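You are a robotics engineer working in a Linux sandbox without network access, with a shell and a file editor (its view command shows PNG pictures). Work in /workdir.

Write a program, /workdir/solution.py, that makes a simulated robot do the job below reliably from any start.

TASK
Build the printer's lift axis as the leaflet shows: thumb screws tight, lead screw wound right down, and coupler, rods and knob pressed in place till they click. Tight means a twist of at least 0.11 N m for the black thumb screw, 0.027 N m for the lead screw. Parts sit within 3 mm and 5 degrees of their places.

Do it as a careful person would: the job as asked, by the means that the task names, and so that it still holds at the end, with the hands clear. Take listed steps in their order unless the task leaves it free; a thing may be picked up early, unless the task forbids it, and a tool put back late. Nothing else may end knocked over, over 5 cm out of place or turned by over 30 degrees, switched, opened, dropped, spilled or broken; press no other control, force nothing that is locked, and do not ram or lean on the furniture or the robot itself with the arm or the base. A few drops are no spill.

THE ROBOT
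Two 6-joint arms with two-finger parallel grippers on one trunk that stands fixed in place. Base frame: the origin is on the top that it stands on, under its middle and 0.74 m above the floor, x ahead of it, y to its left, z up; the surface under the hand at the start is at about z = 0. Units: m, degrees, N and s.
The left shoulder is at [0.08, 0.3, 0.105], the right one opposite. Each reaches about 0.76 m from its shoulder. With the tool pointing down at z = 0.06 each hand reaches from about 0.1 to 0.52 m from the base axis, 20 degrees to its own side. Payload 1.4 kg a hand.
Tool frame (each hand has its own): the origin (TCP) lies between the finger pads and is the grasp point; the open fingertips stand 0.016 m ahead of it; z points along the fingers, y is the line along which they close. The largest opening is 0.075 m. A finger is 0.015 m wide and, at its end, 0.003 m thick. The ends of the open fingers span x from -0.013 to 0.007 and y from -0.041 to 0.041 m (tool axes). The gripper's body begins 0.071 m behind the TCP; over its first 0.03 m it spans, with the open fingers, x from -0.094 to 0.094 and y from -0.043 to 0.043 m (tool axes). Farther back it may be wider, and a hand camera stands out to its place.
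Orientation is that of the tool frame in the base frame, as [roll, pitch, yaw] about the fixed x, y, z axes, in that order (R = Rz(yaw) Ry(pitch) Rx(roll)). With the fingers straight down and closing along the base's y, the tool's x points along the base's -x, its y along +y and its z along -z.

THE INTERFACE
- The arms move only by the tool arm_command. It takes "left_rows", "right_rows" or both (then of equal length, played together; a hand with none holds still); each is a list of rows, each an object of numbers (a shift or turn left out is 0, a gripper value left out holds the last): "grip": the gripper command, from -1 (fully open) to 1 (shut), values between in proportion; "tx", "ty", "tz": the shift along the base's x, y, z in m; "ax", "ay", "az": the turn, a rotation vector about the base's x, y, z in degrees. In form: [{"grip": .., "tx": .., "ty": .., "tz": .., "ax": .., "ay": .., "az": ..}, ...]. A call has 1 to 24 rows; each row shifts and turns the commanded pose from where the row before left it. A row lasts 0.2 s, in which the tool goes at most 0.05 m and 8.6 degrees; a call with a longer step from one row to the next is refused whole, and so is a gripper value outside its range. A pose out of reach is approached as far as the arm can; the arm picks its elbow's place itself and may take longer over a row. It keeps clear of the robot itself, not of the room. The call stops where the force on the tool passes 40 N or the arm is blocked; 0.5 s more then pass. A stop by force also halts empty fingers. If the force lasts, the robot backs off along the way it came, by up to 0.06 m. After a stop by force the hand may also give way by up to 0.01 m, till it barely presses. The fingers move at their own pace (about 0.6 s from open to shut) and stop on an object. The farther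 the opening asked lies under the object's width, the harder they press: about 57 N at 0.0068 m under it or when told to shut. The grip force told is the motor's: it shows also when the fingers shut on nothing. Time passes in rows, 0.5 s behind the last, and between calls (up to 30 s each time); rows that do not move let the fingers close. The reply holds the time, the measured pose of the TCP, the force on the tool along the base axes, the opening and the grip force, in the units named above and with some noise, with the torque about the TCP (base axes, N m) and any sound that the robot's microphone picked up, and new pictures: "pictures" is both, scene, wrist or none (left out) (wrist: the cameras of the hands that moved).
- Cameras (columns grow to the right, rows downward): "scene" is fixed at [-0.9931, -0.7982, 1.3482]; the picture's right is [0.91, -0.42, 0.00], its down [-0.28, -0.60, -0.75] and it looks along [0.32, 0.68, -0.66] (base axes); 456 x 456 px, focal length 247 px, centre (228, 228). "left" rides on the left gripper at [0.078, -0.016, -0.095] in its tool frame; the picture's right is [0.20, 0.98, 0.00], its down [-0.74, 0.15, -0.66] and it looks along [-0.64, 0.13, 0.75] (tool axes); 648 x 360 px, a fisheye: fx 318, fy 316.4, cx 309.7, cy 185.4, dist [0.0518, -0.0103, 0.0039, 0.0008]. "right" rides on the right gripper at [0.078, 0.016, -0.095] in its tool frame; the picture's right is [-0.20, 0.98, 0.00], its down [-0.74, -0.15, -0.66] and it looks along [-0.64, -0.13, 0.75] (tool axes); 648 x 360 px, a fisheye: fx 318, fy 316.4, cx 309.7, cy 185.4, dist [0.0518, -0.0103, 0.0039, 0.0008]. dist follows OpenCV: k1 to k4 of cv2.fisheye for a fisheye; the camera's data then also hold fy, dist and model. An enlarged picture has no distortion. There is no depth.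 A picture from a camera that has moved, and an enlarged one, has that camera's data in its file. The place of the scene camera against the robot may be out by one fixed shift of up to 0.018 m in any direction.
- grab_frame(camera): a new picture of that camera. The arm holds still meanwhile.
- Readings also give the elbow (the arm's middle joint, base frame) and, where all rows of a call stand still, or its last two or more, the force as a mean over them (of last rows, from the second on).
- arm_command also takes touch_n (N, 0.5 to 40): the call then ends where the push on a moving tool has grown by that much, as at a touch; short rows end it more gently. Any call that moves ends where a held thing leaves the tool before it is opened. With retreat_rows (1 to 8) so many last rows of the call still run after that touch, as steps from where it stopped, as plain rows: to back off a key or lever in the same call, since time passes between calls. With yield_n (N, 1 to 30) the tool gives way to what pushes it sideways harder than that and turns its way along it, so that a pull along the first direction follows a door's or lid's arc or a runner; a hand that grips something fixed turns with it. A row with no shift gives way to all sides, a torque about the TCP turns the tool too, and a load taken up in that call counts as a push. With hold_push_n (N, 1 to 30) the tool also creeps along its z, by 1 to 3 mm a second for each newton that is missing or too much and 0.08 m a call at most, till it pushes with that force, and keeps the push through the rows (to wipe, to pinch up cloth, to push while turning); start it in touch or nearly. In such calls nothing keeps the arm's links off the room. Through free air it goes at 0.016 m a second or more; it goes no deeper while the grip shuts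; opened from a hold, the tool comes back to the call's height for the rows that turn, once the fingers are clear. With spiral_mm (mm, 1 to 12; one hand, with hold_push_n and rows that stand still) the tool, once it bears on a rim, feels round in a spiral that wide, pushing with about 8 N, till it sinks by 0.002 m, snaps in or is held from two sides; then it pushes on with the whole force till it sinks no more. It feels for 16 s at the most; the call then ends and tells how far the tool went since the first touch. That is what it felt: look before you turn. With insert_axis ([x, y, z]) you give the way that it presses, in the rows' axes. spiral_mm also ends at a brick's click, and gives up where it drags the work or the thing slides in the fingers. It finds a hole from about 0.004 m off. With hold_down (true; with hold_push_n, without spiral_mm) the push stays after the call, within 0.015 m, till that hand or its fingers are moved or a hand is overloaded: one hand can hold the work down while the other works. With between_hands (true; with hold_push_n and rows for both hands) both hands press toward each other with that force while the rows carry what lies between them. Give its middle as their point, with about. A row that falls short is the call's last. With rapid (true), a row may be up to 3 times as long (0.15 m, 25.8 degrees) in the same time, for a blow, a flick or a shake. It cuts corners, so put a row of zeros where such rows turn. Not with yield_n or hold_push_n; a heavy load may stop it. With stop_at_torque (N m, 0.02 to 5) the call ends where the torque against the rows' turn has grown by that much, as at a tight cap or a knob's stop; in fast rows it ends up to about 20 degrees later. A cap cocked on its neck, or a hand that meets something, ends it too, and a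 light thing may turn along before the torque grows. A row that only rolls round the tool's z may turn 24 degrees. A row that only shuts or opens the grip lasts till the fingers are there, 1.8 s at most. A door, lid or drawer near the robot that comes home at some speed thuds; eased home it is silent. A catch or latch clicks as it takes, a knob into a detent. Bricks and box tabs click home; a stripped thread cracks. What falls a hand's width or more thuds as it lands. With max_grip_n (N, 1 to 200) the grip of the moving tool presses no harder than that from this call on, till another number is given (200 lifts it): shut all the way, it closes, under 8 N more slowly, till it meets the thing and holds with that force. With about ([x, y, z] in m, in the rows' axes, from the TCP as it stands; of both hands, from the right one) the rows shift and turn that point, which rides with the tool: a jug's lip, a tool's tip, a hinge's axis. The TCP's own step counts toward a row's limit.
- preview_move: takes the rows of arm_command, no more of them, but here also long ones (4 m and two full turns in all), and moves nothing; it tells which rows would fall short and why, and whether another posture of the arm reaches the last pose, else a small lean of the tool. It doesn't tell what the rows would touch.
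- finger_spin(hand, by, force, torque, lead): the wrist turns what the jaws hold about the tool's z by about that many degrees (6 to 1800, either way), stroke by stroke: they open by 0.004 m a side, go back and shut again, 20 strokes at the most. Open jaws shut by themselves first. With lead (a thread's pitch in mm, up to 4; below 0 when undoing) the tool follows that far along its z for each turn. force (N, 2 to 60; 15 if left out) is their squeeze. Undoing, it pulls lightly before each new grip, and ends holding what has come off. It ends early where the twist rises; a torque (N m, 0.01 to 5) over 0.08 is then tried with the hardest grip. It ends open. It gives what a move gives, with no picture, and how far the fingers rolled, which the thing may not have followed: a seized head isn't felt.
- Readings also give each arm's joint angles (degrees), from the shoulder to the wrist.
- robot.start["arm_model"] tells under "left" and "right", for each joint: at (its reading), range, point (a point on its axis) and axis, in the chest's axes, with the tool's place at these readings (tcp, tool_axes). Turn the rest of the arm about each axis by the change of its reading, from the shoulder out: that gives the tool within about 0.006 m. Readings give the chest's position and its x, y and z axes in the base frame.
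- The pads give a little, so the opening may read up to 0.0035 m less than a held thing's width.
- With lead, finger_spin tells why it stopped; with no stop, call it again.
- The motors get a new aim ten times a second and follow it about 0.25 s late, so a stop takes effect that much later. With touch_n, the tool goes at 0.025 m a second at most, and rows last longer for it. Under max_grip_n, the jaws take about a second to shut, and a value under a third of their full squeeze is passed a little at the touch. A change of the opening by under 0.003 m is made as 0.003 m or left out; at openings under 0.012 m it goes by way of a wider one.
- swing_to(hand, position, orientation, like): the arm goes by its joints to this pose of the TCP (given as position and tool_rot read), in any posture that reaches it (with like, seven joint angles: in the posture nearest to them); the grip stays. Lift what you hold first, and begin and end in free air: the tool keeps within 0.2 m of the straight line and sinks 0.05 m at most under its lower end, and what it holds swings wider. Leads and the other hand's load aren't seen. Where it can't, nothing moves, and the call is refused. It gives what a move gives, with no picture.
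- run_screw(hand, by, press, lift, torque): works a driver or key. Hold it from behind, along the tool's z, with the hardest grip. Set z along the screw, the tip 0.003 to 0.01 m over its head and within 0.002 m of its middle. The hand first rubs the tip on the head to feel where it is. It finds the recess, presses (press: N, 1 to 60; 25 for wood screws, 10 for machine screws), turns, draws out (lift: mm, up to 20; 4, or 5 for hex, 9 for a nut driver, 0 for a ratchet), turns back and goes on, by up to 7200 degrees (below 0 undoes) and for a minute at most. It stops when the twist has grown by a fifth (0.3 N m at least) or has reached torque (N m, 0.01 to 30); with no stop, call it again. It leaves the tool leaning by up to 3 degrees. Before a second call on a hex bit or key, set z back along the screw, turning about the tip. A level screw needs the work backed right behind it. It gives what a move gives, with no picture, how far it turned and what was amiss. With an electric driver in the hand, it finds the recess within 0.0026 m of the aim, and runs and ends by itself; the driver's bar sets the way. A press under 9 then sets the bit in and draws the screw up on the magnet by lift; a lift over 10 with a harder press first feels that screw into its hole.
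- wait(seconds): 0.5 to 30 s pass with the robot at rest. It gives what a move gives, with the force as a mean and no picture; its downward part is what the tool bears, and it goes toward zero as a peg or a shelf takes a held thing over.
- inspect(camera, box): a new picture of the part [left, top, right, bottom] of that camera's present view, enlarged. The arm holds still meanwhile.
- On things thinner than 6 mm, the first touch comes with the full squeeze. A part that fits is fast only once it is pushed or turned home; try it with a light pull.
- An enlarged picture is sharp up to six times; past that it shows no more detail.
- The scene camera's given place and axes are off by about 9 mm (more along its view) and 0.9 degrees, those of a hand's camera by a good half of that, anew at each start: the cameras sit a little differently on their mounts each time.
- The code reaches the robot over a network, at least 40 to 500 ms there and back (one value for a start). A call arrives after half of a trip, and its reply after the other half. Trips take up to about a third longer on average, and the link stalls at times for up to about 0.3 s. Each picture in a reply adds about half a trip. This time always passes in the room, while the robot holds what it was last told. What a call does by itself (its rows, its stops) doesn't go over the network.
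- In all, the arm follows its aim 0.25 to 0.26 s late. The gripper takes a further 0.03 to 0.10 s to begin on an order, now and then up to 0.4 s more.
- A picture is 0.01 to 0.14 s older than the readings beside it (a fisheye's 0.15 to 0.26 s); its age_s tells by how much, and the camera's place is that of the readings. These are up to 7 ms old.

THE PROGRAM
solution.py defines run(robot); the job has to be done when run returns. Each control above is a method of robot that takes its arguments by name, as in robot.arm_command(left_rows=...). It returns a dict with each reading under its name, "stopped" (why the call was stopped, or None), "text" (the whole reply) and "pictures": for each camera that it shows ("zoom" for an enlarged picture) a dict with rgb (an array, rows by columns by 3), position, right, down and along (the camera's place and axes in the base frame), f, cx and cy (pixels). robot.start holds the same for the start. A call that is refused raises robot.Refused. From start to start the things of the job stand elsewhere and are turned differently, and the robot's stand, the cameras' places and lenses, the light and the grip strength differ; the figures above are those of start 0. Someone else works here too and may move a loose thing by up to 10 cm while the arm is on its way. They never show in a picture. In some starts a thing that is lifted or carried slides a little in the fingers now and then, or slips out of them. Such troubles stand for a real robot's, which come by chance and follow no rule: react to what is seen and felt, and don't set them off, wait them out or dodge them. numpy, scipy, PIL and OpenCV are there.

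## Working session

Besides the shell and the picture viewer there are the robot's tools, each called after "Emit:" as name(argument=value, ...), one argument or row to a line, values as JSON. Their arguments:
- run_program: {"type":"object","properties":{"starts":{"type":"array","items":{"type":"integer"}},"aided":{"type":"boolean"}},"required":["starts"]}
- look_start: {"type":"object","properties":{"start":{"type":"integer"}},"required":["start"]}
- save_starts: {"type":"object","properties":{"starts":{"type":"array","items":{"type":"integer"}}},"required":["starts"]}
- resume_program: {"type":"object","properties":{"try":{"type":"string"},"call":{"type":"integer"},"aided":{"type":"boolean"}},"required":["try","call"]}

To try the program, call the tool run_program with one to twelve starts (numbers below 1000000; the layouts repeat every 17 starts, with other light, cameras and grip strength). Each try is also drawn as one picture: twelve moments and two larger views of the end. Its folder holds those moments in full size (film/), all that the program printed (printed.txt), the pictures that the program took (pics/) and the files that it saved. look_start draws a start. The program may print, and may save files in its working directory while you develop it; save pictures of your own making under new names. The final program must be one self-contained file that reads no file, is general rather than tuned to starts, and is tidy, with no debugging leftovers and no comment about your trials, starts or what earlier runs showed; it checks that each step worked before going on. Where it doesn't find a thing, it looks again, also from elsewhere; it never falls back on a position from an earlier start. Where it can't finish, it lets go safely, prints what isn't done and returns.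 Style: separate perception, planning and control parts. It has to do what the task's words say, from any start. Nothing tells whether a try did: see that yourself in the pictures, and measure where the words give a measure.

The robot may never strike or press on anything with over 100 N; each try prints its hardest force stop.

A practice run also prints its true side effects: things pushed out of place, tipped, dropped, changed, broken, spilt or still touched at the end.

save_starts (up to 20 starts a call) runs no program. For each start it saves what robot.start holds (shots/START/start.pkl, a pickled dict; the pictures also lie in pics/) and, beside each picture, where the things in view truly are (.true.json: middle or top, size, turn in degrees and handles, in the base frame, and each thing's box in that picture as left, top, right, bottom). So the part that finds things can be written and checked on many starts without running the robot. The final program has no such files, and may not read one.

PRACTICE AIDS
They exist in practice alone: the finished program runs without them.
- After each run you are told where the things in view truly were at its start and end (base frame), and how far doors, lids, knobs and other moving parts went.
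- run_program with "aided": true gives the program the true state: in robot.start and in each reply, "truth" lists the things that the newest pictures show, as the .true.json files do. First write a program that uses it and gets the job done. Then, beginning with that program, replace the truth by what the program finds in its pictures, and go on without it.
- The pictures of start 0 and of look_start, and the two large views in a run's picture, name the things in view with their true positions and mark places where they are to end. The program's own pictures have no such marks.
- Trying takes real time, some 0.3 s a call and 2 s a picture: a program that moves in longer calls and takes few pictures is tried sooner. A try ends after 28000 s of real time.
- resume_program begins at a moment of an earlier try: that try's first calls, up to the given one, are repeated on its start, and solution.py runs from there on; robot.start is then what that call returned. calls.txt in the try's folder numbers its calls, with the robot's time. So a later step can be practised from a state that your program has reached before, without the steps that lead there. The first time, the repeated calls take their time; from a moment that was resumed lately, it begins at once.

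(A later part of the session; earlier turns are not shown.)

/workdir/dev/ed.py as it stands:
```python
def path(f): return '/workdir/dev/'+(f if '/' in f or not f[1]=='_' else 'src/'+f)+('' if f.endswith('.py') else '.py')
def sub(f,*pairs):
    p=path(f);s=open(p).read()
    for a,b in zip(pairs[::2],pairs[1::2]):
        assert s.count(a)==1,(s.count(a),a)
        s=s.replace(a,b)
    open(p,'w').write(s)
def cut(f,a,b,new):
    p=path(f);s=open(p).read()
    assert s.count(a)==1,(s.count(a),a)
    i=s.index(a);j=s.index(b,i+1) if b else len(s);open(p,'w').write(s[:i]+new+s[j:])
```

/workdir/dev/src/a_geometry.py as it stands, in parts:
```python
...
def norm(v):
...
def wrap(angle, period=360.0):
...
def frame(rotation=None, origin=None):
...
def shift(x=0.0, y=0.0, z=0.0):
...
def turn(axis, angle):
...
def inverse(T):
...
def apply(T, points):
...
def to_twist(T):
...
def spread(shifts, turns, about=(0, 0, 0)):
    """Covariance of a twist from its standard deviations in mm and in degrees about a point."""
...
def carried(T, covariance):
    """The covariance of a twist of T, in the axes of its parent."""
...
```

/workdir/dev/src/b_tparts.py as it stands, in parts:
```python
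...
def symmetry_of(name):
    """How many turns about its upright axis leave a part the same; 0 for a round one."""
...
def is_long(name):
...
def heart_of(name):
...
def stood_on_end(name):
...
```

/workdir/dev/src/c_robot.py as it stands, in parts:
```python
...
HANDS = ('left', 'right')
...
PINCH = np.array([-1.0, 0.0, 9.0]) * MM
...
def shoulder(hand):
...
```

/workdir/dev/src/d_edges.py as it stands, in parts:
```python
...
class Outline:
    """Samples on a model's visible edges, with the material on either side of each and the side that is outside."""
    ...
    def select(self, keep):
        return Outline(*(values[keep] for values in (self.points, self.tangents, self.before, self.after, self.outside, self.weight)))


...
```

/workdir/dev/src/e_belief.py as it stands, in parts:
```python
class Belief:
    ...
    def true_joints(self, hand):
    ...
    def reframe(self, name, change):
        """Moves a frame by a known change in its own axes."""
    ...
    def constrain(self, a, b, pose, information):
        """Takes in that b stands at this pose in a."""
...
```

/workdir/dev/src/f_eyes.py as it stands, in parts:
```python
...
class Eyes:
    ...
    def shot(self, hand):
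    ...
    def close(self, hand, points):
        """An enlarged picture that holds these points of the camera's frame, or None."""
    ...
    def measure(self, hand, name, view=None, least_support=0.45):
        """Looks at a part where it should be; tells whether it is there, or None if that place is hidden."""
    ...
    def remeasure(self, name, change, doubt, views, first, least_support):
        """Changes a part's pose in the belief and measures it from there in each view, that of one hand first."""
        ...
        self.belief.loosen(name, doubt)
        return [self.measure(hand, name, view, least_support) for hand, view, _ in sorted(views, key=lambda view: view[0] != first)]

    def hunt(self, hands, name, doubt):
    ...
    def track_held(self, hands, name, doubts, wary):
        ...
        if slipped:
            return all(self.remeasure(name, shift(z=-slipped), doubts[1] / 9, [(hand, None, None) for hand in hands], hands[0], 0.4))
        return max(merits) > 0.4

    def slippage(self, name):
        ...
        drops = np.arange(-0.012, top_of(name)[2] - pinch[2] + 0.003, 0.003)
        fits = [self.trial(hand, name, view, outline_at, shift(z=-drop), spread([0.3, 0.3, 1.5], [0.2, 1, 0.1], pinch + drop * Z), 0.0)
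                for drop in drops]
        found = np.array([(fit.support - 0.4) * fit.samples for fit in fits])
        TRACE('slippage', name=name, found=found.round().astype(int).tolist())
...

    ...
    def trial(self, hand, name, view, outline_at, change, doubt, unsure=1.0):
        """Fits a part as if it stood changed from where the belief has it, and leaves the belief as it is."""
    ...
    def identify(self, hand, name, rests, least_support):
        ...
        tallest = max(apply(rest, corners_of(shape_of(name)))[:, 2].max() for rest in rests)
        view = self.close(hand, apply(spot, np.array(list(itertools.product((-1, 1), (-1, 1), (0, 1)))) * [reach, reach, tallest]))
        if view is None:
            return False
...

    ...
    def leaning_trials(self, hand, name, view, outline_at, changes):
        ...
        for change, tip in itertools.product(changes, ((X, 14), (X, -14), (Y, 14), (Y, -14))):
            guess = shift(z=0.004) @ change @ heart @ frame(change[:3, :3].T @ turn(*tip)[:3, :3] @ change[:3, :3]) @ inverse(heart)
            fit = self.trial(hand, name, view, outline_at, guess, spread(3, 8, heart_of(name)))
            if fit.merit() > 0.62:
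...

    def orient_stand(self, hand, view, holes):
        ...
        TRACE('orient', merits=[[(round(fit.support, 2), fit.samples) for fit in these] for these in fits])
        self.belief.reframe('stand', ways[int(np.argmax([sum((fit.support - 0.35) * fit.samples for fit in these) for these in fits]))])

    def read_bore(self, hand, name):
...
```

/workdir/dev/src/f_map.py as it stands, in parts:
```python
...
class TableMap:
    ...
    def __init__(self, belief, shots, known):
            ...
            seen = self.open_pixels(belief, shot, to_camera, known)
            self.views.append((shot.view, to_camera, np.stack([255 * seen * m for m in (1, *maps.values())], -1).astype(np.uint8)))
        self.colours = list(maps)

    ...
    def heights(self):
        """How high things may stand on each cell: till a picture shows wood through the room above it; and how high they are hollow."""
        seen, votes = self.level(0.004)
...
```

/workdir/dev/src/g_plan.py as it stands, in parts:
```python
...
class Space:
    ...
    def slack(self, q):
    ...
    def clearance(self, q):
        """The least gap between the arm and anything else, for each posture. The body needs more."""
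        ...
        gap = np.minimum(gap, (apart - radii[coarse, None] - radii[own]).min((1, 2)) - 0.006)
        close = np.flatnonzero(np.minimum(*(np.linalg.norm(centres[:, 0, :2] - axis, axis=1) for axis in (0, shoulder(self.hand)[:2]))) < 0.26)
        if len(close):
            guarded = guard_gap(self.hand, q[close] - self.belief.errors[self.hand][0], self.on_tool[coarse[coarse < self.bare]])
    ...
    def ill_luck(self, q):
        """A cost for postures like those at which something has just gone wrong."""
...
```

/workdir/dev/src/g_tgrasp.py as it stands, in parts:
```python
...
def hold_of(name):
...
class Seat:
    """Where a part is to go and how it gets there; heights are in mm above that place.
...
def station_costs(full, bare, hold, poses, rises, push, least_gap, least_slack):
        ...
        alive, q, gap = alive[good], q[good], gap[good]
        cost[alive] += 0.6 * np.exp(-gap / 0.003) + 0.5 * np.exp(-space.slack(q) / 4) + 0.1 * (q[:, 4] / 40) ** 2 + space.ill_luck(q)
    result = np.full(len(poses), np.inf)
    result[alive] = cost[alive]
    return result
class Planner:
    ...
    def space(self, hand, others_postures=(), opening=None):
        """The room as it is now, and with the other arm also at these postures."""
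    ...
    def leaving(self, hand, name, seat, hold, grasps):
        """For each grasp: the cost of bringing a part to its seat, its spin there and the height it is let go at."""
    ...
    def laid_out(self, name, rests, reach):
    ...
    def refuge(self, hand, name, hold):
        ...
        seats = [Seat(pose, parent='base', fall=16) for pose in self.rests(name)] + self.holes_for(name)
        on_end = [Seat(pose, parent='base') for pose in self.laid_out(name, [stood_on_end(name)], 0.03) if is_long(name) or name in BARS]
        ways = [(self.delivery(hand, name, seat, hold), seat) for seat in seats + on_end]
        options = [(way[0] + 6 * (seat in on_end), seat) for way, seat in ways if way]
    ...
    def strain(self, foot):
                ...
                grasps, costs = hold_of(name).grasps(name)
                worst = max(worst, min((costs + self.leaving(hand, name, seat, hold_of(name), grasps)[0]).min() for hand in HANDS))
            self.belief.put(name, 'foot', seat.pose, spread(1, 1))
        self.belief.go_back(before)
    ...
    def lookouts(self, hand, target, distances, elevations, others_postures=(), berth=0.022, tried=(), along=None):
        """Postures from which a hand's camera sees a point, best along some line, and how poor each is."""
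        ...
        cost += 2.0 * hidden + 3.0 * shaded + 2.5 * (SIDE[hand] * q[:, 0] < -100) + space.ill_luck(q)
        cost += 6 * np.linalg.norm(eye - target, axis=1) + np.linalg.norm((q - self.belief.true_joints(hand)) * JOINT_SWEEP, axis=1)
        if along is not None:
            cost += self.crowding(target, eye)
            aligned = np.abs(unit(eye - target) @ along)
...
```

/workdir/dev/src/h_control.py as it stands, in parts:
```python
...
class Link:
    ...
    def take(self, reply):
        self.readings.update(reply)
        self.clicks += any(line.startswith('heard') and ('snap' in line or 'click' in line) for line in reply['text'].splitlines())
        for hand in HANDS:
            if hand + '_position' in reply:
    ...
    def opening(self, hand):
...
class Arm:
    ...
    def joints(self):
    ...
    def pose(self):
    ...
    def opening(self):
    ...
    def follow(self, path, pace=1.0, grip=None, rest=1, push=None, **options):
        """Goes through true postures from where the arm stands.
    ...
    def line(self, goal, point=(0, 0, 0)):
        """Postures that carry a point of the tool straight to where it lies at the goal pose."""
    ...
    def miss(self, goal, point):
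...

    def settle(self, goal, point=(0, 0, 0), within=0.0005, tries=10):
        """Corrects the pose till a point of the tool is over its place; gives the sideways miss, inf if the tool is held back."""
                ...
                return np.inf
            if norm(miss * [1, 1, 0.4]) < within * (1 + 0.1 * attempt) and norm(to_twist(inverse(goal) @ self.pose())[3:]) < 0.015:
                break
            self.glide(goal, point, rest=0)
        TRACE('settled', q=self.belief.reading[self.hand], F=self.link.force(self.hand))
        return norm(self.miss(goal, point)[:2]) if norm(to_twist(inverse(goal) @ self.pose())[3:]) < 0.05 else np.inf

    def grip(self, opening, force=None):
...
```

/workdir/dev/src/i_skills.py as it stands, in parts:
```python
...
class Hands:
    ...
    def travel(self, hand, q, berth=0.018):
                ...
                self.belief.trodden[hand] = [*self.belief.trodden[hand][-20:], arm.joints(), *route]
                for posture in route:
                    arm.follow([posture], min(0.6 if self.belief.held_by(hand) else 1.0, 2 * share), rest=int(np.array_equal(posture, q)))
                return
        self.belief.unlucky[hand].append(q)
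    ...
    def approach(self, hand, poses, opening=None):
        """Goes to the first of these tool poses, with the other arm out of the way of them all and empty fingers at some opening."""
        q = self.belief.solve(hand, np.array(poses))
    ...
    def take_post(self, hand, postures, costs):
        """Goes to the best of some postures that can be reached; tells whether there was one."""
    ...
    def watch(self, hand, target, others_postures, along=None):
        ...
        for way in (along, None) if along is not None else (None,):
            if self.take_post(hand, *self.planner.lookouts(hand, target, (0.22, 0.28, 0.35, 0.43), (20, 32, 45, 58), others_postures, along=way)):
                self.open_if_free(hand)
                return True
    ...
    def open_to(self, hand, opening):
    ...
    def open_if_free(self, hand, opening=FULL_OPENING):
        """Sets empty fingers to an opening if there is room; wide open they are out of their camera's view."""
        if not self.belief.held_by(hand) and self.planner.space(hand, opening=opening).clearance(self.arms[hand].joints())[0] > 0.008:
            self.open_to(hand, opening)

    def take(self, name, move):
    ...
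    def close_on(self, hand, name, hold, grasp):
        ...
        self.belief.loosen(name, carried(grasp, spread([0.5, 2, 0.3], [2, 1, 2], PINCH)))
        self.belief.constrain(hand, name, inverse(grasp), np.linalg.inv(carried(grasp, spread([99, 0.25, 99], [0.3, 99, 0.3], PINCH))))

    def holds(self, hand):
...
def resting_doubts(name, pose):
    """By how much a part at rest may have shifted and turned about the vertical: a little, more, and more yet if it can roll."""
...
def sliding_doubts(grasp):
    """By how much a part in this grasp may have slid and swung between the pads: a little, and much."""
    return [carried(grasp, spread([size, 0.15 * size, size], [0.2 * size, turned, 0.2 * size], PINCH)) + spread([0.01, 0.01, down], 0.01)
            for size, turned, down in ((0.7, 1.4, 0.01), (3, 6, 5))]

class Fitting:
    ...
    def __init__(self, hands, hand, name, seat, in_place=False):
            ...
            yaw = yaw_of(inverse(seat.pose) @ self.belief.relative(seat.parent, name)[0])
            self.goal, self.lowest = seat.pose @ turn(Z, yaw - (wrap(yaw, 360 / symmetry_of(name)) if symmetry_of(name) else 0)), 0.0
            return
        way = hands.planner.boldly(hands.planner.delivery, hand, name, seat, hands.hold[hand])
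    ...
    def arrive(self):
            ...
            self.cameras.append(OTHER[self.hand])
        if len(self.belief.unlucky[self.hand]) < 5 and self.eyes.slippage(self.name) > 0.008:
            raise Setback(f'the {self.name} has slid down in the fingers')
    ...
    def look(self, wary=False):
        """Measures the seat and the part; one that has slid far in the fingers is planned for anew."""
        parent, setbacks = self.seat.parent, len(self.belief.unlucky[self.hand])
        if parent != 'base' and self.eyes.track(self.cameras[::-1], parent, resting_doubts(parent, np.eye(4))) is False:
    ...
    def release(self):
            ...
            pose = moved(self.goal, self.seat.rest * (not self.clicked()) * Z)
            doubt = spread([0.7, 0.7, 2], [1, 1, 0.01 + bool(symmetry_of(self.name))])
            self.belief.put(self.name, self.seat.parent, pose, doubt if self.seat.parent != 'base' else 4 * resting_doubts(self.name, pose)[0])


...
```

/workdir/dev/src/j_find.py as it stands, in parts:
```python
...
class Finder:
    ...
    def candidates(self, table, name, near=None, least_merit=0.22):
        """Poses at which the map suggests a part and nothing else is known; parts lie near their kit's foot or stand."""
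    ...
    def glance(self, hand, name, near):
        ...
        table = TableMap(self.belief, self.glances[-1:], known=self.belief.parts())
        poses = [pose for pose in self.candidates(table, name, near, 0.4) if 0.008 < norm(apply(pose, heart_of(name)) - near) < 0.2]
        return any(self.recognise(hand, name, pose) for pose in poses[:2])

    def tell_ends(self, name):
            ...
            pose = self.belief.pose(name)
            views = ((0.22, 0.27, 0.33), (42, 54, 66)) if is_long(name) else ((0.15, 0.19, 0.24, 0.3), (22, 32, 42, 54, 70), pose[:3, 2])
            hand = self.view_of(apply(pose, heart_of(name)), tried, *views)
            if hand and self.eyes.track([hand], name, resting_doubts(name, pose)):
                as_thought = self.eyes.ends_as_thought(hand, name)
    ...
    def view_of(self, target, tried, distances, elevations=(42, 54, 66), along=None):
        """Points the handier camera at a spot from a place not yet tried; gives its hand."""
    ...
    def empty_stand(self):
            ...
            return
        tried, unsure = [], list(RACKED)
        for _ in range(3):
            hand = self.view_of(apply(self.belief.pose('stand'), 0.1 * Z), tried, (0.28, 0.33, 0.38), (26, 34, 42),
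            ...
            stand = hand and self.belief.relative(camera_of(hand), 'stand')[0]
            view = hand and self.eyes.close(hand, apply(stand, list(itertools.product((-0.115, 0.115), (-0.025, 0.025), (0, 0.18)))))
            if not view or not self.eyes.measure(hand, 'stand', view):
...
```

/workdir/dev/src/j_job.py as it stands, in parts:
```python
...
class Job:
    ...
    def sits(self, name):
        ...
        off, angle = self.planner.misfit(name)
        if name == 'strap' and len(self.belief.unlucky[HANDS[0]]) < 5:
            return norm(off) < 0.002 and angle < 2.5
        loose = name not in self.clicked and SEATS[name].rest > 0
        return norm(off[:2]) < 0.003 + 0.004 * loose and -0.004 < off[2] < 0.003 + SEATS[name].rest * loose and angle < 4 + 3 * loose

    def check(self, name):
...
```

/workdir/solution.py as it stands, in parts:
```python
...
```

```bash
cd /workdir/dev; cat src/a_geometry.py src/e_belief.py | head -310
```

```text
"""Builds the printer's lift axis with two arms, guided by the wrist cameras.

Parts of the program: geometry, models of the parts and the robot, perception,
planning, control, and the steps of the leaflet. Lengths are in m, angles in degrees.
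"""
import copy
import functools
import itertools

import cv2
import numpy as np
from numpy.lib.stride_tricks import sliding_window_view
from scipy.ndimage import distance_transform_edt, map_coordinates, maximum_filter
from scipy.sparse.csgraph import dijkstra
from scipy.spatial import ConvexHull
from scipy.spatial.distance import cdist
from scipy.spatial.transform import Rotation

# ======================================================================================
# Geometry
# ======================================================================================

MM = 0.001
X, Y, Z = np.eye(3)


def unit(v):
    v = np.asarray(v, float)
    return v / np.maximum(np.linalg.norm(v, axis=-1, keepdims=True), 1e-12)


def norm(v):
    return float(np.linalg.norm(v))


def wrap(angle, period=360.0):
    return (angle + period / 2) % period - period / 2


def heading(v):
    return float(np.degrees(np.arctan2(v[1], v[0])))


def angle_between(a, b):
    return float(np.degrees(np.arccos(np.clip(unit(a) @ unit(b), -1, 1))))


def frame(rotation=None, origin=None):
    T = np.eye(4)
    if rotation is not None:
        T[:3, :3] = rotation
    if origin is not None:
        T[:3, 3] = origin
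    return T


def shift(x=0.0, y=0.0, z=0.0):
    return frame(origin=(x, y, z))


def turn(axis, angle):
    return frame(cv2.Rodrigues(unit(axis) * np.radians(angle))[0])


def inverse(T):
    return frame(T[:3, :3].T, -T[:3, :3].T @ T[:3, 3])


def apply(T, points):
    return np.asarray(points, float) @ T[:3, :3].T + T[:3, 3]


def from_twist(d):
    """A frame from a shift and a rotation vector in radians."""
    return frame(cv2.Rodrigues(np.asarray(d[3:6], float))[0], d[:3])


def to_twist(T):
    R = T[:3, :3]
    w = np.array([R[2, 1] - R[1, 2], R[0, 2] - R[2, 0], R[1, 0] - R[0, 1]]) / 2
    cos = (R[0, 0] + R[1, 1] + R[2, 2] - 1) / 2
    if cos < -0.9:
        w = Rotation.from_matrix(R).as_rotvec()
    else:
        sin = np.sqrt(w @ w)
        w = w * (np.arctan2(sin, cos) / sin if sin > 1e-9 else 1.0)
    return np.concatenate([T[:3, 3], w])


def skew(v):
    return np.array([[0, -v[2], v[1]], [v[2], 0, -v[0]], [-v[1], v[0], 0.0]])


def adjoint(T):
    """Carries a twist from the axes of T into those of its parent."""
    A = np.zeros((6, 6))
    A[:3, :3] = A[3:, 3:] = T[:3, :3]
    A[:3, 3:] = skew(T[:3, 3]) @ T[:3, :3]
    return A


def spread(shifts, turns, about=(0, 0, 0)):
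    """Covariance of a twist from its standard deviations in mm and in degrees about a point."""
    root = adjoint(shift(*about)) * np.r_[np.broadcast_to(shifts, 3) * MM, np.radians(np.broadcast_to(turns, 3))]
    return root @ root.T


def carried(T, covariance):
    """The covariance of a twist of T, in the axes of its parent."""
    return adjoint(T) @ covariance @ adjoint(T).T


def on_table(x, y, yaw=0.0, z=0.0):
    return shift(x, y, z) @ turn(Z, yaw)


def yaw_of(T):
    return heading(T[:3, 0])


def lean_of(T):
    return angle_between(T[:3, 2], Z)


def moved(T, offset):
    """The frame T shifted along its parent's axes."""
    return frame(origin=offset) @ T


def between(A, B, share):
    """The frame that lies so far along the straight way from A to B."""
    return A @ from_twist(to_twist(inverse(A) @ B) * share)


class Belief:
    """A Kalman filter over the arms' errors and the poses of the cameras and parts.

    Each frame rides on a parent: the base, a hand or another part. An arm moves as if its stand
    were a little off its place, and a joint's true angle is its reading plus an offset, a sag under
    weight, its play, and a rest that changes with posture.
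    """

    JOINT_ERRORS = np.array([[1.5, 0.6, 0.6, 3.5, 3.5, 3.5], [0.0, 0.04, 0.06, 0.3, 0.4, 0.3],
                             [0.06, 0.03, 0.03, 0.05, 0.06, 0.06], [0.06, 0.04, 0.04, 0.07, 0.08, 0.1]])
    USUAL_ERRORS = np.array([np.zeros(6), [0.0, 0.06, 0.06, 0.45, 0.6, 0.2],
                             [-0.13, -0.02, -0.01, -0.02, -0.03, -0.05], np.zeros(6)])

    def __init__(self):
        self.covariance = np.zeros((0, 0))
        self.slots, self.parent, self.local = {}, {}, {}
        self.errors, self.reading, self.play, self.load = {}, {}, {}, {}
        self.unlucky, self.trodden = {hand: [] for hand in HANDS}, {hand: [] for hand in HANDS}
        self.shyness = {"robot's body": 0.0, 'other arm': 0.0}
        for hand in HANDS:
            self.allot(hand, np.diag(self.JOINT_ERRORS.ravel() ** 2))
            self.errors[hand] = self.USUAL_ERRORS.copy()
            self.put(hand + ' stand', 'base', shift(*shoulder(hand)) @ turn(Y, -0.7), spread([16, 6, 6], [0.6, 0.7, 0.1]))
            self.play[hand], self.load[hand] = np.zeros(6), 0.0

    def allot(self, name, covariance):
        if name not in self.slots:
            size = len(self.covariance)
            self.slots[name] = slice(size, size + len(covariance))
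            self.covariance = np.pad(self.covariance, (0, len(covariance)))
        slot = self.slots[name]
        self.covariance[slot, :] = self.covariance[:, slot] = 0
        self.covariance[slot, slot] = covariance

    def put(self, name, parent, pose, covariance):
        self.allot(name, covariance)
        self.parent[name], self.local[name] = parent, pose

    def loosen(self, name, covariance):
        self.covariance[self.slots[name], self.slots[name]] += covariance

    def note_joints(self, hand, q, play=None):
        change = q - self.reading.get(hand, q)
        self.reading[hand] = q
        self.play[hand] = played(self.play[hand], change) if play is None else play
        kept = np.exp(-max(0.0, norm(change) - 0.2) / 60)
        rest = slice(self.slots[hand].stop - 6, self.slots[hand].stop)
        self.errors[hand][3] *= kept
        self.covariance[rest, :] *= kept
        self.covariance[:, rest] *= kept
        self.covariance[rest, rest] += (1 - kept ** 2) * np.diag(self.JOINT_ERRORS[3] ** 2)

    def factors(self, hand, q, play):
        ones = np.ones(np.shape(q))
        return np.stack([ones, gravity_torques(chain(hand, q), self.load[hand]), ones * play, ones], -2)

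    def true_joints(self, hand):
        q = self.reading[hand]
        return q + (self.factors(hand, q, self.play[hand]) * self.errors[hand]).sum(-2)

    def readings_for(self, hand, q, play=0.0):
        """What the joints read when they truly stand at q."""
        near = q - self.errors[hand][0]
        return q - (self.factors(hand, near, play) * self.errors[hand]).sum(-2)

    def camera_then(self, hand, q, play):
        """Where a hand's camera stood at earlier readings, by all that is known now."""
        true = q + (self.factors(hand, q, play) * self.errors[hand])[:3].sum(0)
        return self.frames(hand, true)[6] @ self.local[camera_of(hand)], self.links(hand, true)

    def stand(self, hand):
        """Carries the arm from its drawn place to its true one."""
        return self.local[hand + ' stand'] @ shift(*-shoulder(hand))

    def frames(self, hand, q):
        return self.stand(hand) @ chain(hand, q)

    def links(self, hand, q):
        """Frames of the arm's bodies, which lead from the drawn shoulder to the true tool."""
        tool = self.frames(hand, q)[..., 6, :, :]
        drawn = solve_joints(hand, tool)
        frames = chain(hand, np.where(np.isnan(drawn).any(-1, keepdims=True), q, drawn))
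        frames[..., 6, :, :] = tool
        return frames

    def solve(self, hand, poses):
        return solve_joints(hand, inverse(self.stand(hand)) @ poses)

    def locate(self, name):
        """A frame's pose in the base frame, and how the filter's state moves it."""
        if name == 'base':
            return np.eye(4), np.zeros((6, len(self.covariance)))
        if name in HANDS:
            frames, J = self.frames(name, self.true_joints(name)), self.locate(name + ' stand')[1]
            factors = np.radians(self.factors(name, self.reading[name], self.play[name]))
            J[:, self.slots[name]] = np.hstack([joint_twists(frames) * f for f in factors])
            return frames[6], J
        T, J = self.locate(self.parent[name])
        T = T @ self.local[name]
        J[:, self.slots[name]] += adjoint(T)
        return T, J

    def pose(self, name):
        if name == 'base':
            return np.eye(4)
        if name in HANDS:
            return self.frames(name, self.true_joints(name))[6]
        return self.pose(self.parent[name]) @ self.local[name]

    def relative(self, a, b):
        """The pose of b in a, with its Jacobian and covariance as a twist in b's axes."""
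        (Ta, Ja), (Tb, Jb) = self.locate(a), self.locate(b)
        J = adjoint(inverse(Tb)) @ (Jb - Ja)
        return inverse(Ta) @ Tb, J, J @ self.covariance @ J.T

    def reframe(self, name, change):
        """Moves a frame by a known change in its own axes."""
        self.local[name], slot, carry = self.local[name] @ change, self.slots[name], adjoint(inverse(change))
        self.covariance[slot, :] = carry @ self.covariance[slot, :]
        self.covariance[:, slot] = self.covariance[:, slot] @ carry.T

    def snapshot(self):
        return copy.deepcopy(vars(self))

    def go_back(self, snapshot):
        vars(self).update(snapshot)

    def forget(self, name):
        self.parent.pop(name, None)
        self.local.pop(name, None)

    def swap(self, a, b):
        for table in (self.slots, self.parent, self.local):
            table[a], table[b] = table[b], table[a]

    def parts(self):
        return [name for name in self.local if kind_of(name) in SHAPES]

    def blocks(self, without=None):
        return [block for name in self.parts() if name != without for block in blocks_of(name, self.pose(name))]

    def held_by(self, hand):
        return next((name for name in self.parts() if self.parent[name] == hand), None)

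    def hang(self, name, parent):
        """From now on the frame rides on another parent."""
        self.local[name], J, _ = self.relative(parent, name)
        self.parent[name] = parent
        change = np.eye(len(self.covariance))
        change[self.slots[name]] = J
        self.covariance = change @ self.covariance @ change.T

    def absorb(self, J, prior, twist, information):
        """Takes in a relative pose that evidence has moved by twist from a prior of that spread."""
        cross = self.covariance @ J.T
        step = cross @ np.linalg.solve(prior, twist)
        self.covariance -= cross @ np.linalg.solve(np.eye(6) + information @ prior, information) @ cross.T
        self.covariance = (self.covariance + self.covariance.T) / 2
        for name, slot in self.slots.items():
            if name in HANDS:
                self.errors[name] = self.errors[name] + step[slot].reshape(4, 6)
            elif name in self.local:
                self.local[name] = self.local[name] @ from_twist(step[slot])

    def constrain(self, a, b, pose, information):
        """Takes in that b stands at this pose in a."""
        T, J, prior = self.relative(a, b)
        prior = prior + spread(0.01, 0.01)
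        gain = prior @ np.linalg.solve(np.eye(6) + information @ prior, information)
        self.absorb(J, prior, gain @ to_twist(inverse(T) @ pose), information)


def played(play, change):
    """Where the links lie within their play, from -1 to 1, after the motors turn by change."""
    return np.clip(play + np.sign(change) * np.maximum(np.abs(change) - 0.05, 0) / 0.15, -1, 1)
```

```bash
cd /workdir/dev; sed -n 86,90p src/d_edges.py; cat > e1.py <<'E'
from ed import *
sub('e_belief',"""    def held_by(self, hand):
""","""    def setbacks(self):
        \"\"\"How often the present step has gone wrong.\"\"\"
        return min(map(len, self.unlucky.values()))

    def held_by(self, hand):
""")
sub('d_edges',"""        return Outline(*(values[keep] for values in (self.points, self.tangents, self.before, self.after, self.outside, self.weight)))
""","""        columns = self.points, self.tangents, self.before, self.after, self.outside, self.weight
        return Outline(*(values[keep] for values in columns))
""")
sub('f_eyes',"""        return [self.measure(hand, name, view, least_support) for hand, view, _ in sorted(views, key=lambda view: view[0] != first)]
""","""        ordered = sorted(views, key=lambda view: view[0] != first)
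        return [self.measure(hand, name, view, least_support) for hand, view, _ in ordered]
""","""            return all(self.remeasure(name, shift(z=-slipped), doubts[1] / 9, [(hand, None, None) for hand in hands], hands[0], 0.4))
""","""            afresh = [(hand, None, None) for hand in hands]
            return all(self.remeasure(name, shift(z=-slipped), doubts[1] / 9, afresh, hands[0], 0.4))
""","""        fits = [self.trial(hand, name, view, outline_at, shift(z=-drop), spread([0.3, 0.3, 1.5], [0.2, 1, 0.1], pinch + drop * Z), 0.0)
                for drop in drops]
""","""        doubt_at = lambda drop: spread([0.3, 0.3, 1.5], [0.2, 1, 0.1], pinch + drop * Z)
        fits = [self.trial(hand, name, view, outline_at, shift(z=-drop), doubt_at(drop), 0.0) for drop in drops]
""","""        view = self.close(hand, apply(spot, np.array(list(itertools.product((-1, 1), (-1, 1), (0, 1)))) * [reach, reach, tallest]))
""","""        view = self.close(hand, apply(spot, list(itertools.product((-reach, reach), (-reach, reach), (0, tallest)))))
""","""            guess = shift(z=0.004) @ change @ heart @ frame(change[:3, :3].T @ turn(*tip)[:3, :3] @ change[:3, :3]) @ inverse(heart)
""","""            tipped = frame(change[:3, :3].T @ turn(*tip)[:3, :3] @ change[:3, :3])
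            guess = shift(z=0.004) @ change @ heart @ tipped @ inverse(heart)
""","""        self.belief.reframe('stand', ways[int(np.argmax([sum((fit.support - 0.35) * fit.samples for fit in these) for these in fits]))])
""","""        merits = [sum((fit.support - 0.35) * fit.samples for fit in these) for these in fits]
        self.belief.reframe('stand', ways[int(np.argmax(merits))])
""")
sub('f_map',"""            self.views.append((shot.view, to_camera, np.stack([255 * seen * m for m in (1, *maps.values())], -1).astype(np.uint8)))
""","""            layers = np.stack([255 * seen * m for m in (1, *maps.values())], -1).astype(np.uint8)
            self.views.append((shot.view, to_camera, layers))
""","""How high things may stand on each cell: till a picture shows wood through the room above it; and how high they are hollow.""",
"""How high things may stand on each cell, which is till a picture shows wood above it, and how high they are hollow.""")
sub('g_plan',"""        close = np.flatnonzero(np.minimum(*(np.linalg.norm(centres[:, 0, :2] - axis, axis=1) for axis in (0, shoulder(self.hand)[:2]))) < 0.26)
""","""        close = np.flatnonzero(cdist(centres[:, 0, :2], [(0, 0), shoulder(self.hand)[:2]]).min(1) < 0.26)
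""")
sub('g_tgrasp',"""        cost[alive] += 0.6 * np.exp(-gap / 0.003) + 0.5 * np.exp(-space.slack(q) / 4) + 0.1 * (q[:, 4] / 40) ** 2 + space.ill_luck(q)
""","""        cost[alive] += 0.6 * np.exp(-gap / 0.003) + 0.5 * np.exp(-space.slack(q) / 4)
        cost[alive] += 0.1 * (q[:, 4] / 40) ** 2 + space.ill_luck(q)
""","""        on_end = [Seat(pose, parent='base') for pose in self.laid_out(name, [stood_on_end(name)], 0.03) if is_long(name) or name in BARS]
""","""        upright = [stood_on_end(name)] if is_long(name) or name in BARS else []
        on_end = [Seat(pose, parent='base') for pose in self.laid_out(name, upright, 0.03)]
""","""                worst = max(worst, min((costs + self.leaving(hand, name, seat, hold_of(name), grasps)[0]).min() for hand in HANDS))
""","""                totals = [costs + self.leaving(hand, name, seat, hold_of(name), grasps)[0] for hand in HANDS]
                worst = max(worst, np.min(totals))
""","""        cost += 6 * np.linalg.norm(eye - target, axis=1) + np.linalg.norm((q - self.belief.true_joints(hand)) * JOINT_SWEEP, axis=1)
""","""        cost += 6 * np.linalg.norm(eye - target, axis=1)
        cost += np.linalg.norm((q - self.belief.true_joints(hand)) * JOINT_SWEEP, axis=1)
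""")
sub('h_control',"""        self.clicks += any(line.startswith('heard') and ('snap' in line or 'click' in line) for line in reply['text'].splitlines())
""","""        sounds = [line for line in reply['text'].splitlines() if line.startswith('heard')]
        self.clicks += any('snap' in sound or 'click' in sound for sound in sounds)
""","""            if norm(miss * [1, 1, 0.4]) < within * (1 + 0.1 * attempt) and norm(to_twist(inverse(goal) @ self.pose())[3:]) < 0.015:
""","""            if norm(miss * [1, 1, 0.4]) < within * (1 + 0.1 * attempt) and self.askew(goal) < 0.86:
""","""        return norm(self.miss(goal, point)[:2]) if norm(to_twist(inverse(goal) @ self.pose())[3:]) < 0.05 else np.inf
""","""        return norm(self.miss(goal, point)[:2]) if self.askew(goal) < 2.9 else np.inf
""","""    def settle(self, goal""","""    def askew(self, goal):
        return np.degrees(norm(to_twist(inverse(goal) @ self.pose())[3:]))

    def settle(self, goal""")
sub('i_skills',"""                for posture in route:
                    arm.follow([posture], min(0.6 if self.belief.held_by(hand) else 1.0, 2 * share), rest=int(np.array_equal(posture, q)))
""","""                pace = min(0.6 if self.belief.held_by(hand) else 1.0, 2 * share)
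                for posture in route:
                    arm.follow([posture], pace, rest=int(np.array_equal(posture, q)))
""","""Goes to the first of these tool poses, with the other arm out of the way of them all and empty fingers at some opening.""",
"""Goes to the first of these tool poses, with the other arm out of the way of all and empty fingers at an opening.""",
"""            if self.take_post(hand, *self.planner.lookouts(hand, target, (0.22, 0.28, 0.35, 0.43), (20, 32, 45, 58), others_postures, along=way)):
""","""            posts = self.planner.lookouts(hand, target, (0.22, 0.28, 0.35, 0.43), (20, 32, 45, 58), others_postures, along=way)
            if self.take_post(hand, *posts):
""","""        if not self.belief.held_by(hand) and self.planner.space(hand, opening=opening).clearance(self.arms[hand].joints())[0] > 0.008:
            self.open_to(hand, opening)
""","""        room = self.planner.space(hand, opening=opening).clearance(self.arms[hand].joints())[0]
        if not self.belief.held_by(hand) and room > 0.008:
            self.open_to(hand, opening)
""","""        self.belief.constrain(hand, name, inverse(grasp), np.linalg.inv(carried(grasp, spread([99, 0.25, 99], [0.3, 99, 0.3], PINCH))))
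""","""        between_pads = carried(grasp, spread([99, 0.25, 99], [0.3, 99, 0.3], PINCH))
        self.belief.constrain(hand, name, inverse(grasp), np.linalg.inv(between_pads))
""","""    return [carried(grasp, spread([size, 0.15 * size, size], [0.2 * size, turned, 0.2 * size], PINCH)) + spread([0.01, 0.01, down], 0.01)
            for size""","""    return [carried(grasp, spread([size, 0.15 * size, size], [0.2 * size, turned, 0.2 * size], PINCH))
            + spread([0.01, 0.01, down], 0.01) for size""","""            self.goal, self.lowest = seat.pose @ turn(Z, yaw - (wrap(yaw, 360 / symmetry_of(name)) if symmetry_of(name) else 0)), 0.0
""","""            askew = wrap(yaw, 360 / symmetry_of(name)) if symmetry_of(name) else 0.0
            self.goal, self.lowest = seat.pose @ turn(Z, yaw - askew), 0.0
""","""            doubt = spread([0.7, 0.7, 2], [1, 1, 0.01 + bool(symmetry_of(self.name))])
            self.belief.put(self.name, self.seat.parent, pose, doubt if self.seat.parent != 'base' else 4 * resting_doubts(self.name, pose)[0])
""","""            if self.seat.parent == 'base':
                doubt = 4 * resting_doubts(self.name, pose)[0]
            else:
                doubt = spread([0.7, 0.7, 2], [1, 1, 0.01 + bool(symmetry_of(self.name))])
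            self.belief.put(self.name, self.seat.parent, pose, doubt)
""","""len(self.belief.unlucky[self.hand]) < 5 and""","""self.belief.setbacks() < 5 and""","""self.seat.parent, len(self.belief.unlucky[self.hand])""","""self.seat.parent, self.belief.setbacks()""")
sub('j_find',"""        poses = [pose for pose in self.candidates(table, name, near, 0.4) if 0.008 < norm(apply(pose, heart_of(name)) - near) < 0.2]
""","""        poses = [pose for pose in self.candidates(table, name, near, 0.4)
                 if 0.008 < norm(apply(pose, heart_of(name)) - near) < 0.2]
""","""            views = ((0.22, 0.27, 0.33), (42, 54, 66)) if is_long(name) else ((0.15, 0.19, 0.24, 0.3), (22, 32, 42, 54, 70), pose[:3, 2])
            hand = self.view_of(apply(pose, heart_of(name)), tried, *views)
""","""            if is_long(name):
                hand = self.view_of(apply(pose, heart_of(name)), tried, (0.22, 0.27, 0.33))
            else:
                hand = self.view_of(apply(pose, heart_of(name)), tried, (0.15, 0.19, 0.24, 0.3), (22, 32, 42, 54, 70), pose[:3, 2])
""","""        tried, unsure = [], list(RACKED)
""","""        tried, unsure, room = [], list(RACKED), list(itertools.product((-0.115, 0.115), (-0.025, 0.025), (0, 0.18)))
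""","""apply(stand, list(itertools.product((-0.115, 0.115), (-0.025, 0.025), (0, 0.18)))))""","""apply(stand, room))""")
sub('j_job',"""len(self.belief.unlucky[HANDS[0]]) < 5""","""self.belief.setbacks() < 5""",
"""        return norm(off[:2]) < 0.003 + 0.004 * loose and -0.004 < off[2] < 0.003 + SEATS[name].rest * loose and angle < 4 + 3 * loose
""","""        low_enough = -0.004 < off[2] < 0.003 + SEATS[name].rest * loose
        return low_enough and norm(off[:2]) < 0.003 + 0.004 * loose and angle < 4 + 3 * loose
""")
E
python3 e1.py; python3 build.py; grep -n '.\{131,\}' /workdir/solution.py | cut -c1-200; cat src/c_robot.py | head -60
```

```text
        self.before, self.after = before, after

    def select(self, keep):
        return Outline(*(values[keep] for values in (self.points, self.tangents, self.before, self.after, self.outside, self.weight)))

lines 3769 unused []
longest line 131 over 130: 1
3334:                hand = self.view_of(apply(pose, heart_of(name)), tried, (0.15, 0.19, 0.24, 0.3), (22, 32, 42, 54, 70), pose[:3, 2])


# ======================================================================================
# Model of the robot
# ======================================================================================

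HANDS = ('left', 'right')
SIDE = {'left': 1, 'right': -1}
OTHER = {'left': 'right', 'right': 'left'}
LINKS = np.array([[0.06, 0, 0.064], [0.02, 0, 0.041], [0, 0, 0.264], [-0.06, 0, 0.245],
                  [0, 0, 0.074], [0, 0, 0.035], [0.044, 0, 0.1314]])
JOINT_AXES = (2, 1, 1, 1, 0, 2)
LOWEST = np.array([-148.0, -88, 25, -88, -88, -118])
HIGHEST = np.array([173.0, 118, 175, 88, 88, 118])
OVERTRAVEL = 1.5
DOWN = frame(np.diag([-1.0, 1.0, -1.0]))
FULL_OPENING = 0.0748
PINCH = np.array([-1.0, 0.0, 9.0]) * MM
STIFFNESS = np.radians([80.0, 80, 80, 10, 10, 10])


def camera_of(hand):
    return hand + ' camera'


def shoulder(hand):
    return np.array([LINKS[0, 0], 0.3 * SIDE[hand], 0.0])


def mirrored(hand, q):
    """A hand's joint angles from those of the left one."""
    return q * [SIDE[hand], 1, 1, 1, SIDE[hand], SIDE[hand]]


def joints_of(hand, reported):
    """The six joint angles of the model from the seven of a reading."""
    q = np.array(reported, float)[[0, 1, 3, 4, 5, 6]] - [0, 0, 0, 0, 90, 0]
    return q * [-SIDE[hand], 1, 1, 1, -SIDE[hand], -SIDE[hand]]


def chain(hand, q):
    """Frames of the six joints and of the tool; q may hold many postures."""
    q = np.radians(q)
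    frames = np.zeros(q.shape[:-1] + (7, 4, 4))
    frames[..., range(4), range(4)] = 1
    frames[..., :3, 3] = LINKS
    frames[..., 0, 1, 3] = shoulder(hand)[1]
    for j, axis in enumerate(JOINT_AXES):
        a, b = (axis + 1) % 3, (axis + 2) % 3
        frames[..., j, a, a] = frames[..., j, b, b] = np.cos(q[..., j])
        frames[..., j, b, a] = np.sin(q[..., j])
        frames[..., j, a, b] = -frames[..., j, b, a]
    for j in range(1, 7):
        frames[..., j, :, :] = frames[..., j - 1, :, :] @ frames[..., j, :, :]
    return frames


def tool_at(hand, q):
    return chain(hand, q)[..., 6, :, :]
```

```bash
cd /workdir/dev && df -h /workdir | tail -1 && awk 'length>120 {print FILENAME": "FNR": "length}' src/*.py | head -30 && ls src && wc -l src/* && ls ../runs | tail -12
```

```text
/dev/vda        252G   32G   50G  39% /
src/b_shapes.py: 43: 125
src/c_robot.py: 118: 123
src/d_edges.py: 182: 125
src/d_edges.py: 191: 121
src/e_belief.py: 25: 122
src/f_eyes.py: 11: 123
src/f_eyes.py: 41: 125
src/f_eyes.py: 54: 127
src/f_eyes.py: 61: 126
src/f_eyes.py: 76: 122
src/f_eyes.py: 78: 122
src/f_eyes.py: 80: 124
src/f_eyes.py: 156: 141
src/f_eyes.py: 167: 121
src/f_eyes.py: 188: 125
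src/f_eyes.py: 199: 121
src/f_eyes.py: 214: 121
src/f_eyes.py: 226: 127
src/f_eyes.py: 229: 129
src/f_eyes.py: 244: 199
src/f_eyes.py: 271: 127
src/f_eyes.py: 277: 126
src/f_eyes.py: 283: 121
src/f_eyes.py: 303: 129
src/f_eyes.py: 307: 140
src/f_eyes.py: 408: 129
src/f_eyes.py: 426: 128
src/f_eyes.py: 433: 125
src/f_map.py: 14: 128
src/f_map.py: 41: 128
a_geometry.py
b_shapes.py
b_tparts.py
c_robot.py
d_edges.py
e_belief.py
f_eyes.py
f_map.py
g_plan.py
g_tgrasp.py
h_control.py
i_skills.py
j_find.py
j_job.py
   132 src/a_geometry.py
   118 src/b_shapes.py
   175 src/b_tparts.py
   183 src/c_robot.py
   267 src/d_edges.py
   181 src/e_belief.py
   442 src/f_eyes.py
   237 src/f_map.py
   217 src/g_plan.py
   477 src/g_tgrasp.py
   216 src/h_control.py
   489 src/i_skills.py
   359 src/j_find.py
   305 src/j_job.py
  3798 total
076_start155
076_start156
076_start157
077_start146
077_start148
077_start150
077_start154
077_start155
077_start157
077_start158
077_start159
078_start146
```

```bash
cd /workdir/dev && python3 build.py && awk 'length>130 {print FNR": "length": "$0}' ../solution.py; find ../runs -name '*.ck' | wc -l; find ../runs -name '*.ck' -delete; df -h /workdir | tail -1
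```

```text
lines 3769 unused []
longest line 131 over 130: 1
3334: 131:                 hand = self.view_of(apply(pose, heart_of(name)), tried, (0.15, 0.19, 0.24, 0.3), (22, 32, 42, 54, 70), pose[:3, 2])
191
/dev/vda        252G   25G   57G  31% /
```

```bash
cd /workdir/dev && grep -n -B3 -A3 "hand = self.view_of(apply(pose, heart_of(name)), tried, (0.15, 0.19, 0.24, 0.3)" src/*.py; cat ed.py
```

```text
src/j_find.py-218-            if is_long(name):
src/j_find.py-219-                hand = self.view_of(apply(pose, heart_of(name)), tried, (0.22, 0.27, 0.33))
src/j_find.py-220-            else:
src/j_find.py:221:                hand = self.view_of(apply(pose, heart_of(name)), tried, (0.15, 0.19, 0.24, 0.3), (22, 32, 42, 54, 70), pose[:3, 2])
src/j_find.py-222-            if hand and self.eyes.track([hand], name, resting_doubts(name, pose)):
src/j_find.py-223-                as_thought = self.eyes.ends_as_thought(hand, name)
src/j_find.py-224-                if as_thought is False:
def path(f): return '/workdir/dev/'+(f if '/' in f or not f[1]=='_' else 'src/'+f)+('' if f.endswith('.py') else '.py')
def sub(f,*pairs):
    p=path(f);s=open(p).read()
    for a,b in zip(pairs[::2],pairs[1::2]):
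        assert s.count(a)==1,(s.count(a),a)
        s=s.replace(a,b)
    open(p,'w').write(s)
def cut(f,a,b,new):
    p=path(f);s=open(p).read()
    assert s.count(a)==1,(s.count(a),a)
    i=s.index(a);j=s.index(b,i+1) if b else len(s);open(p,'w').write(s[:i]+new+s[j:])
```

```bash
cd /workdir/dev && cat > e1.py <<'E'
from ed import *
sub('j_find',"""                hand = self.view_of(apply(pose, heart_of(name)), tried, (0.15, 0.19, 0.24, 0.3), (22, 32, 42, 54, 70), pose[:3, 2])
""","""                hand = self.view_of(apply(pose, heart_of(name)), tried, (0.15, 0.19, 0.24, 0.3), (22, 32, 42, 54, 70),
                                    pose[:3, 2])
""")
E
python3 e1.py && python3 build.py && cp ../solution.py built_079.py
```

```text
lines 3770 unused []
longest line 130 over 130: 0
```

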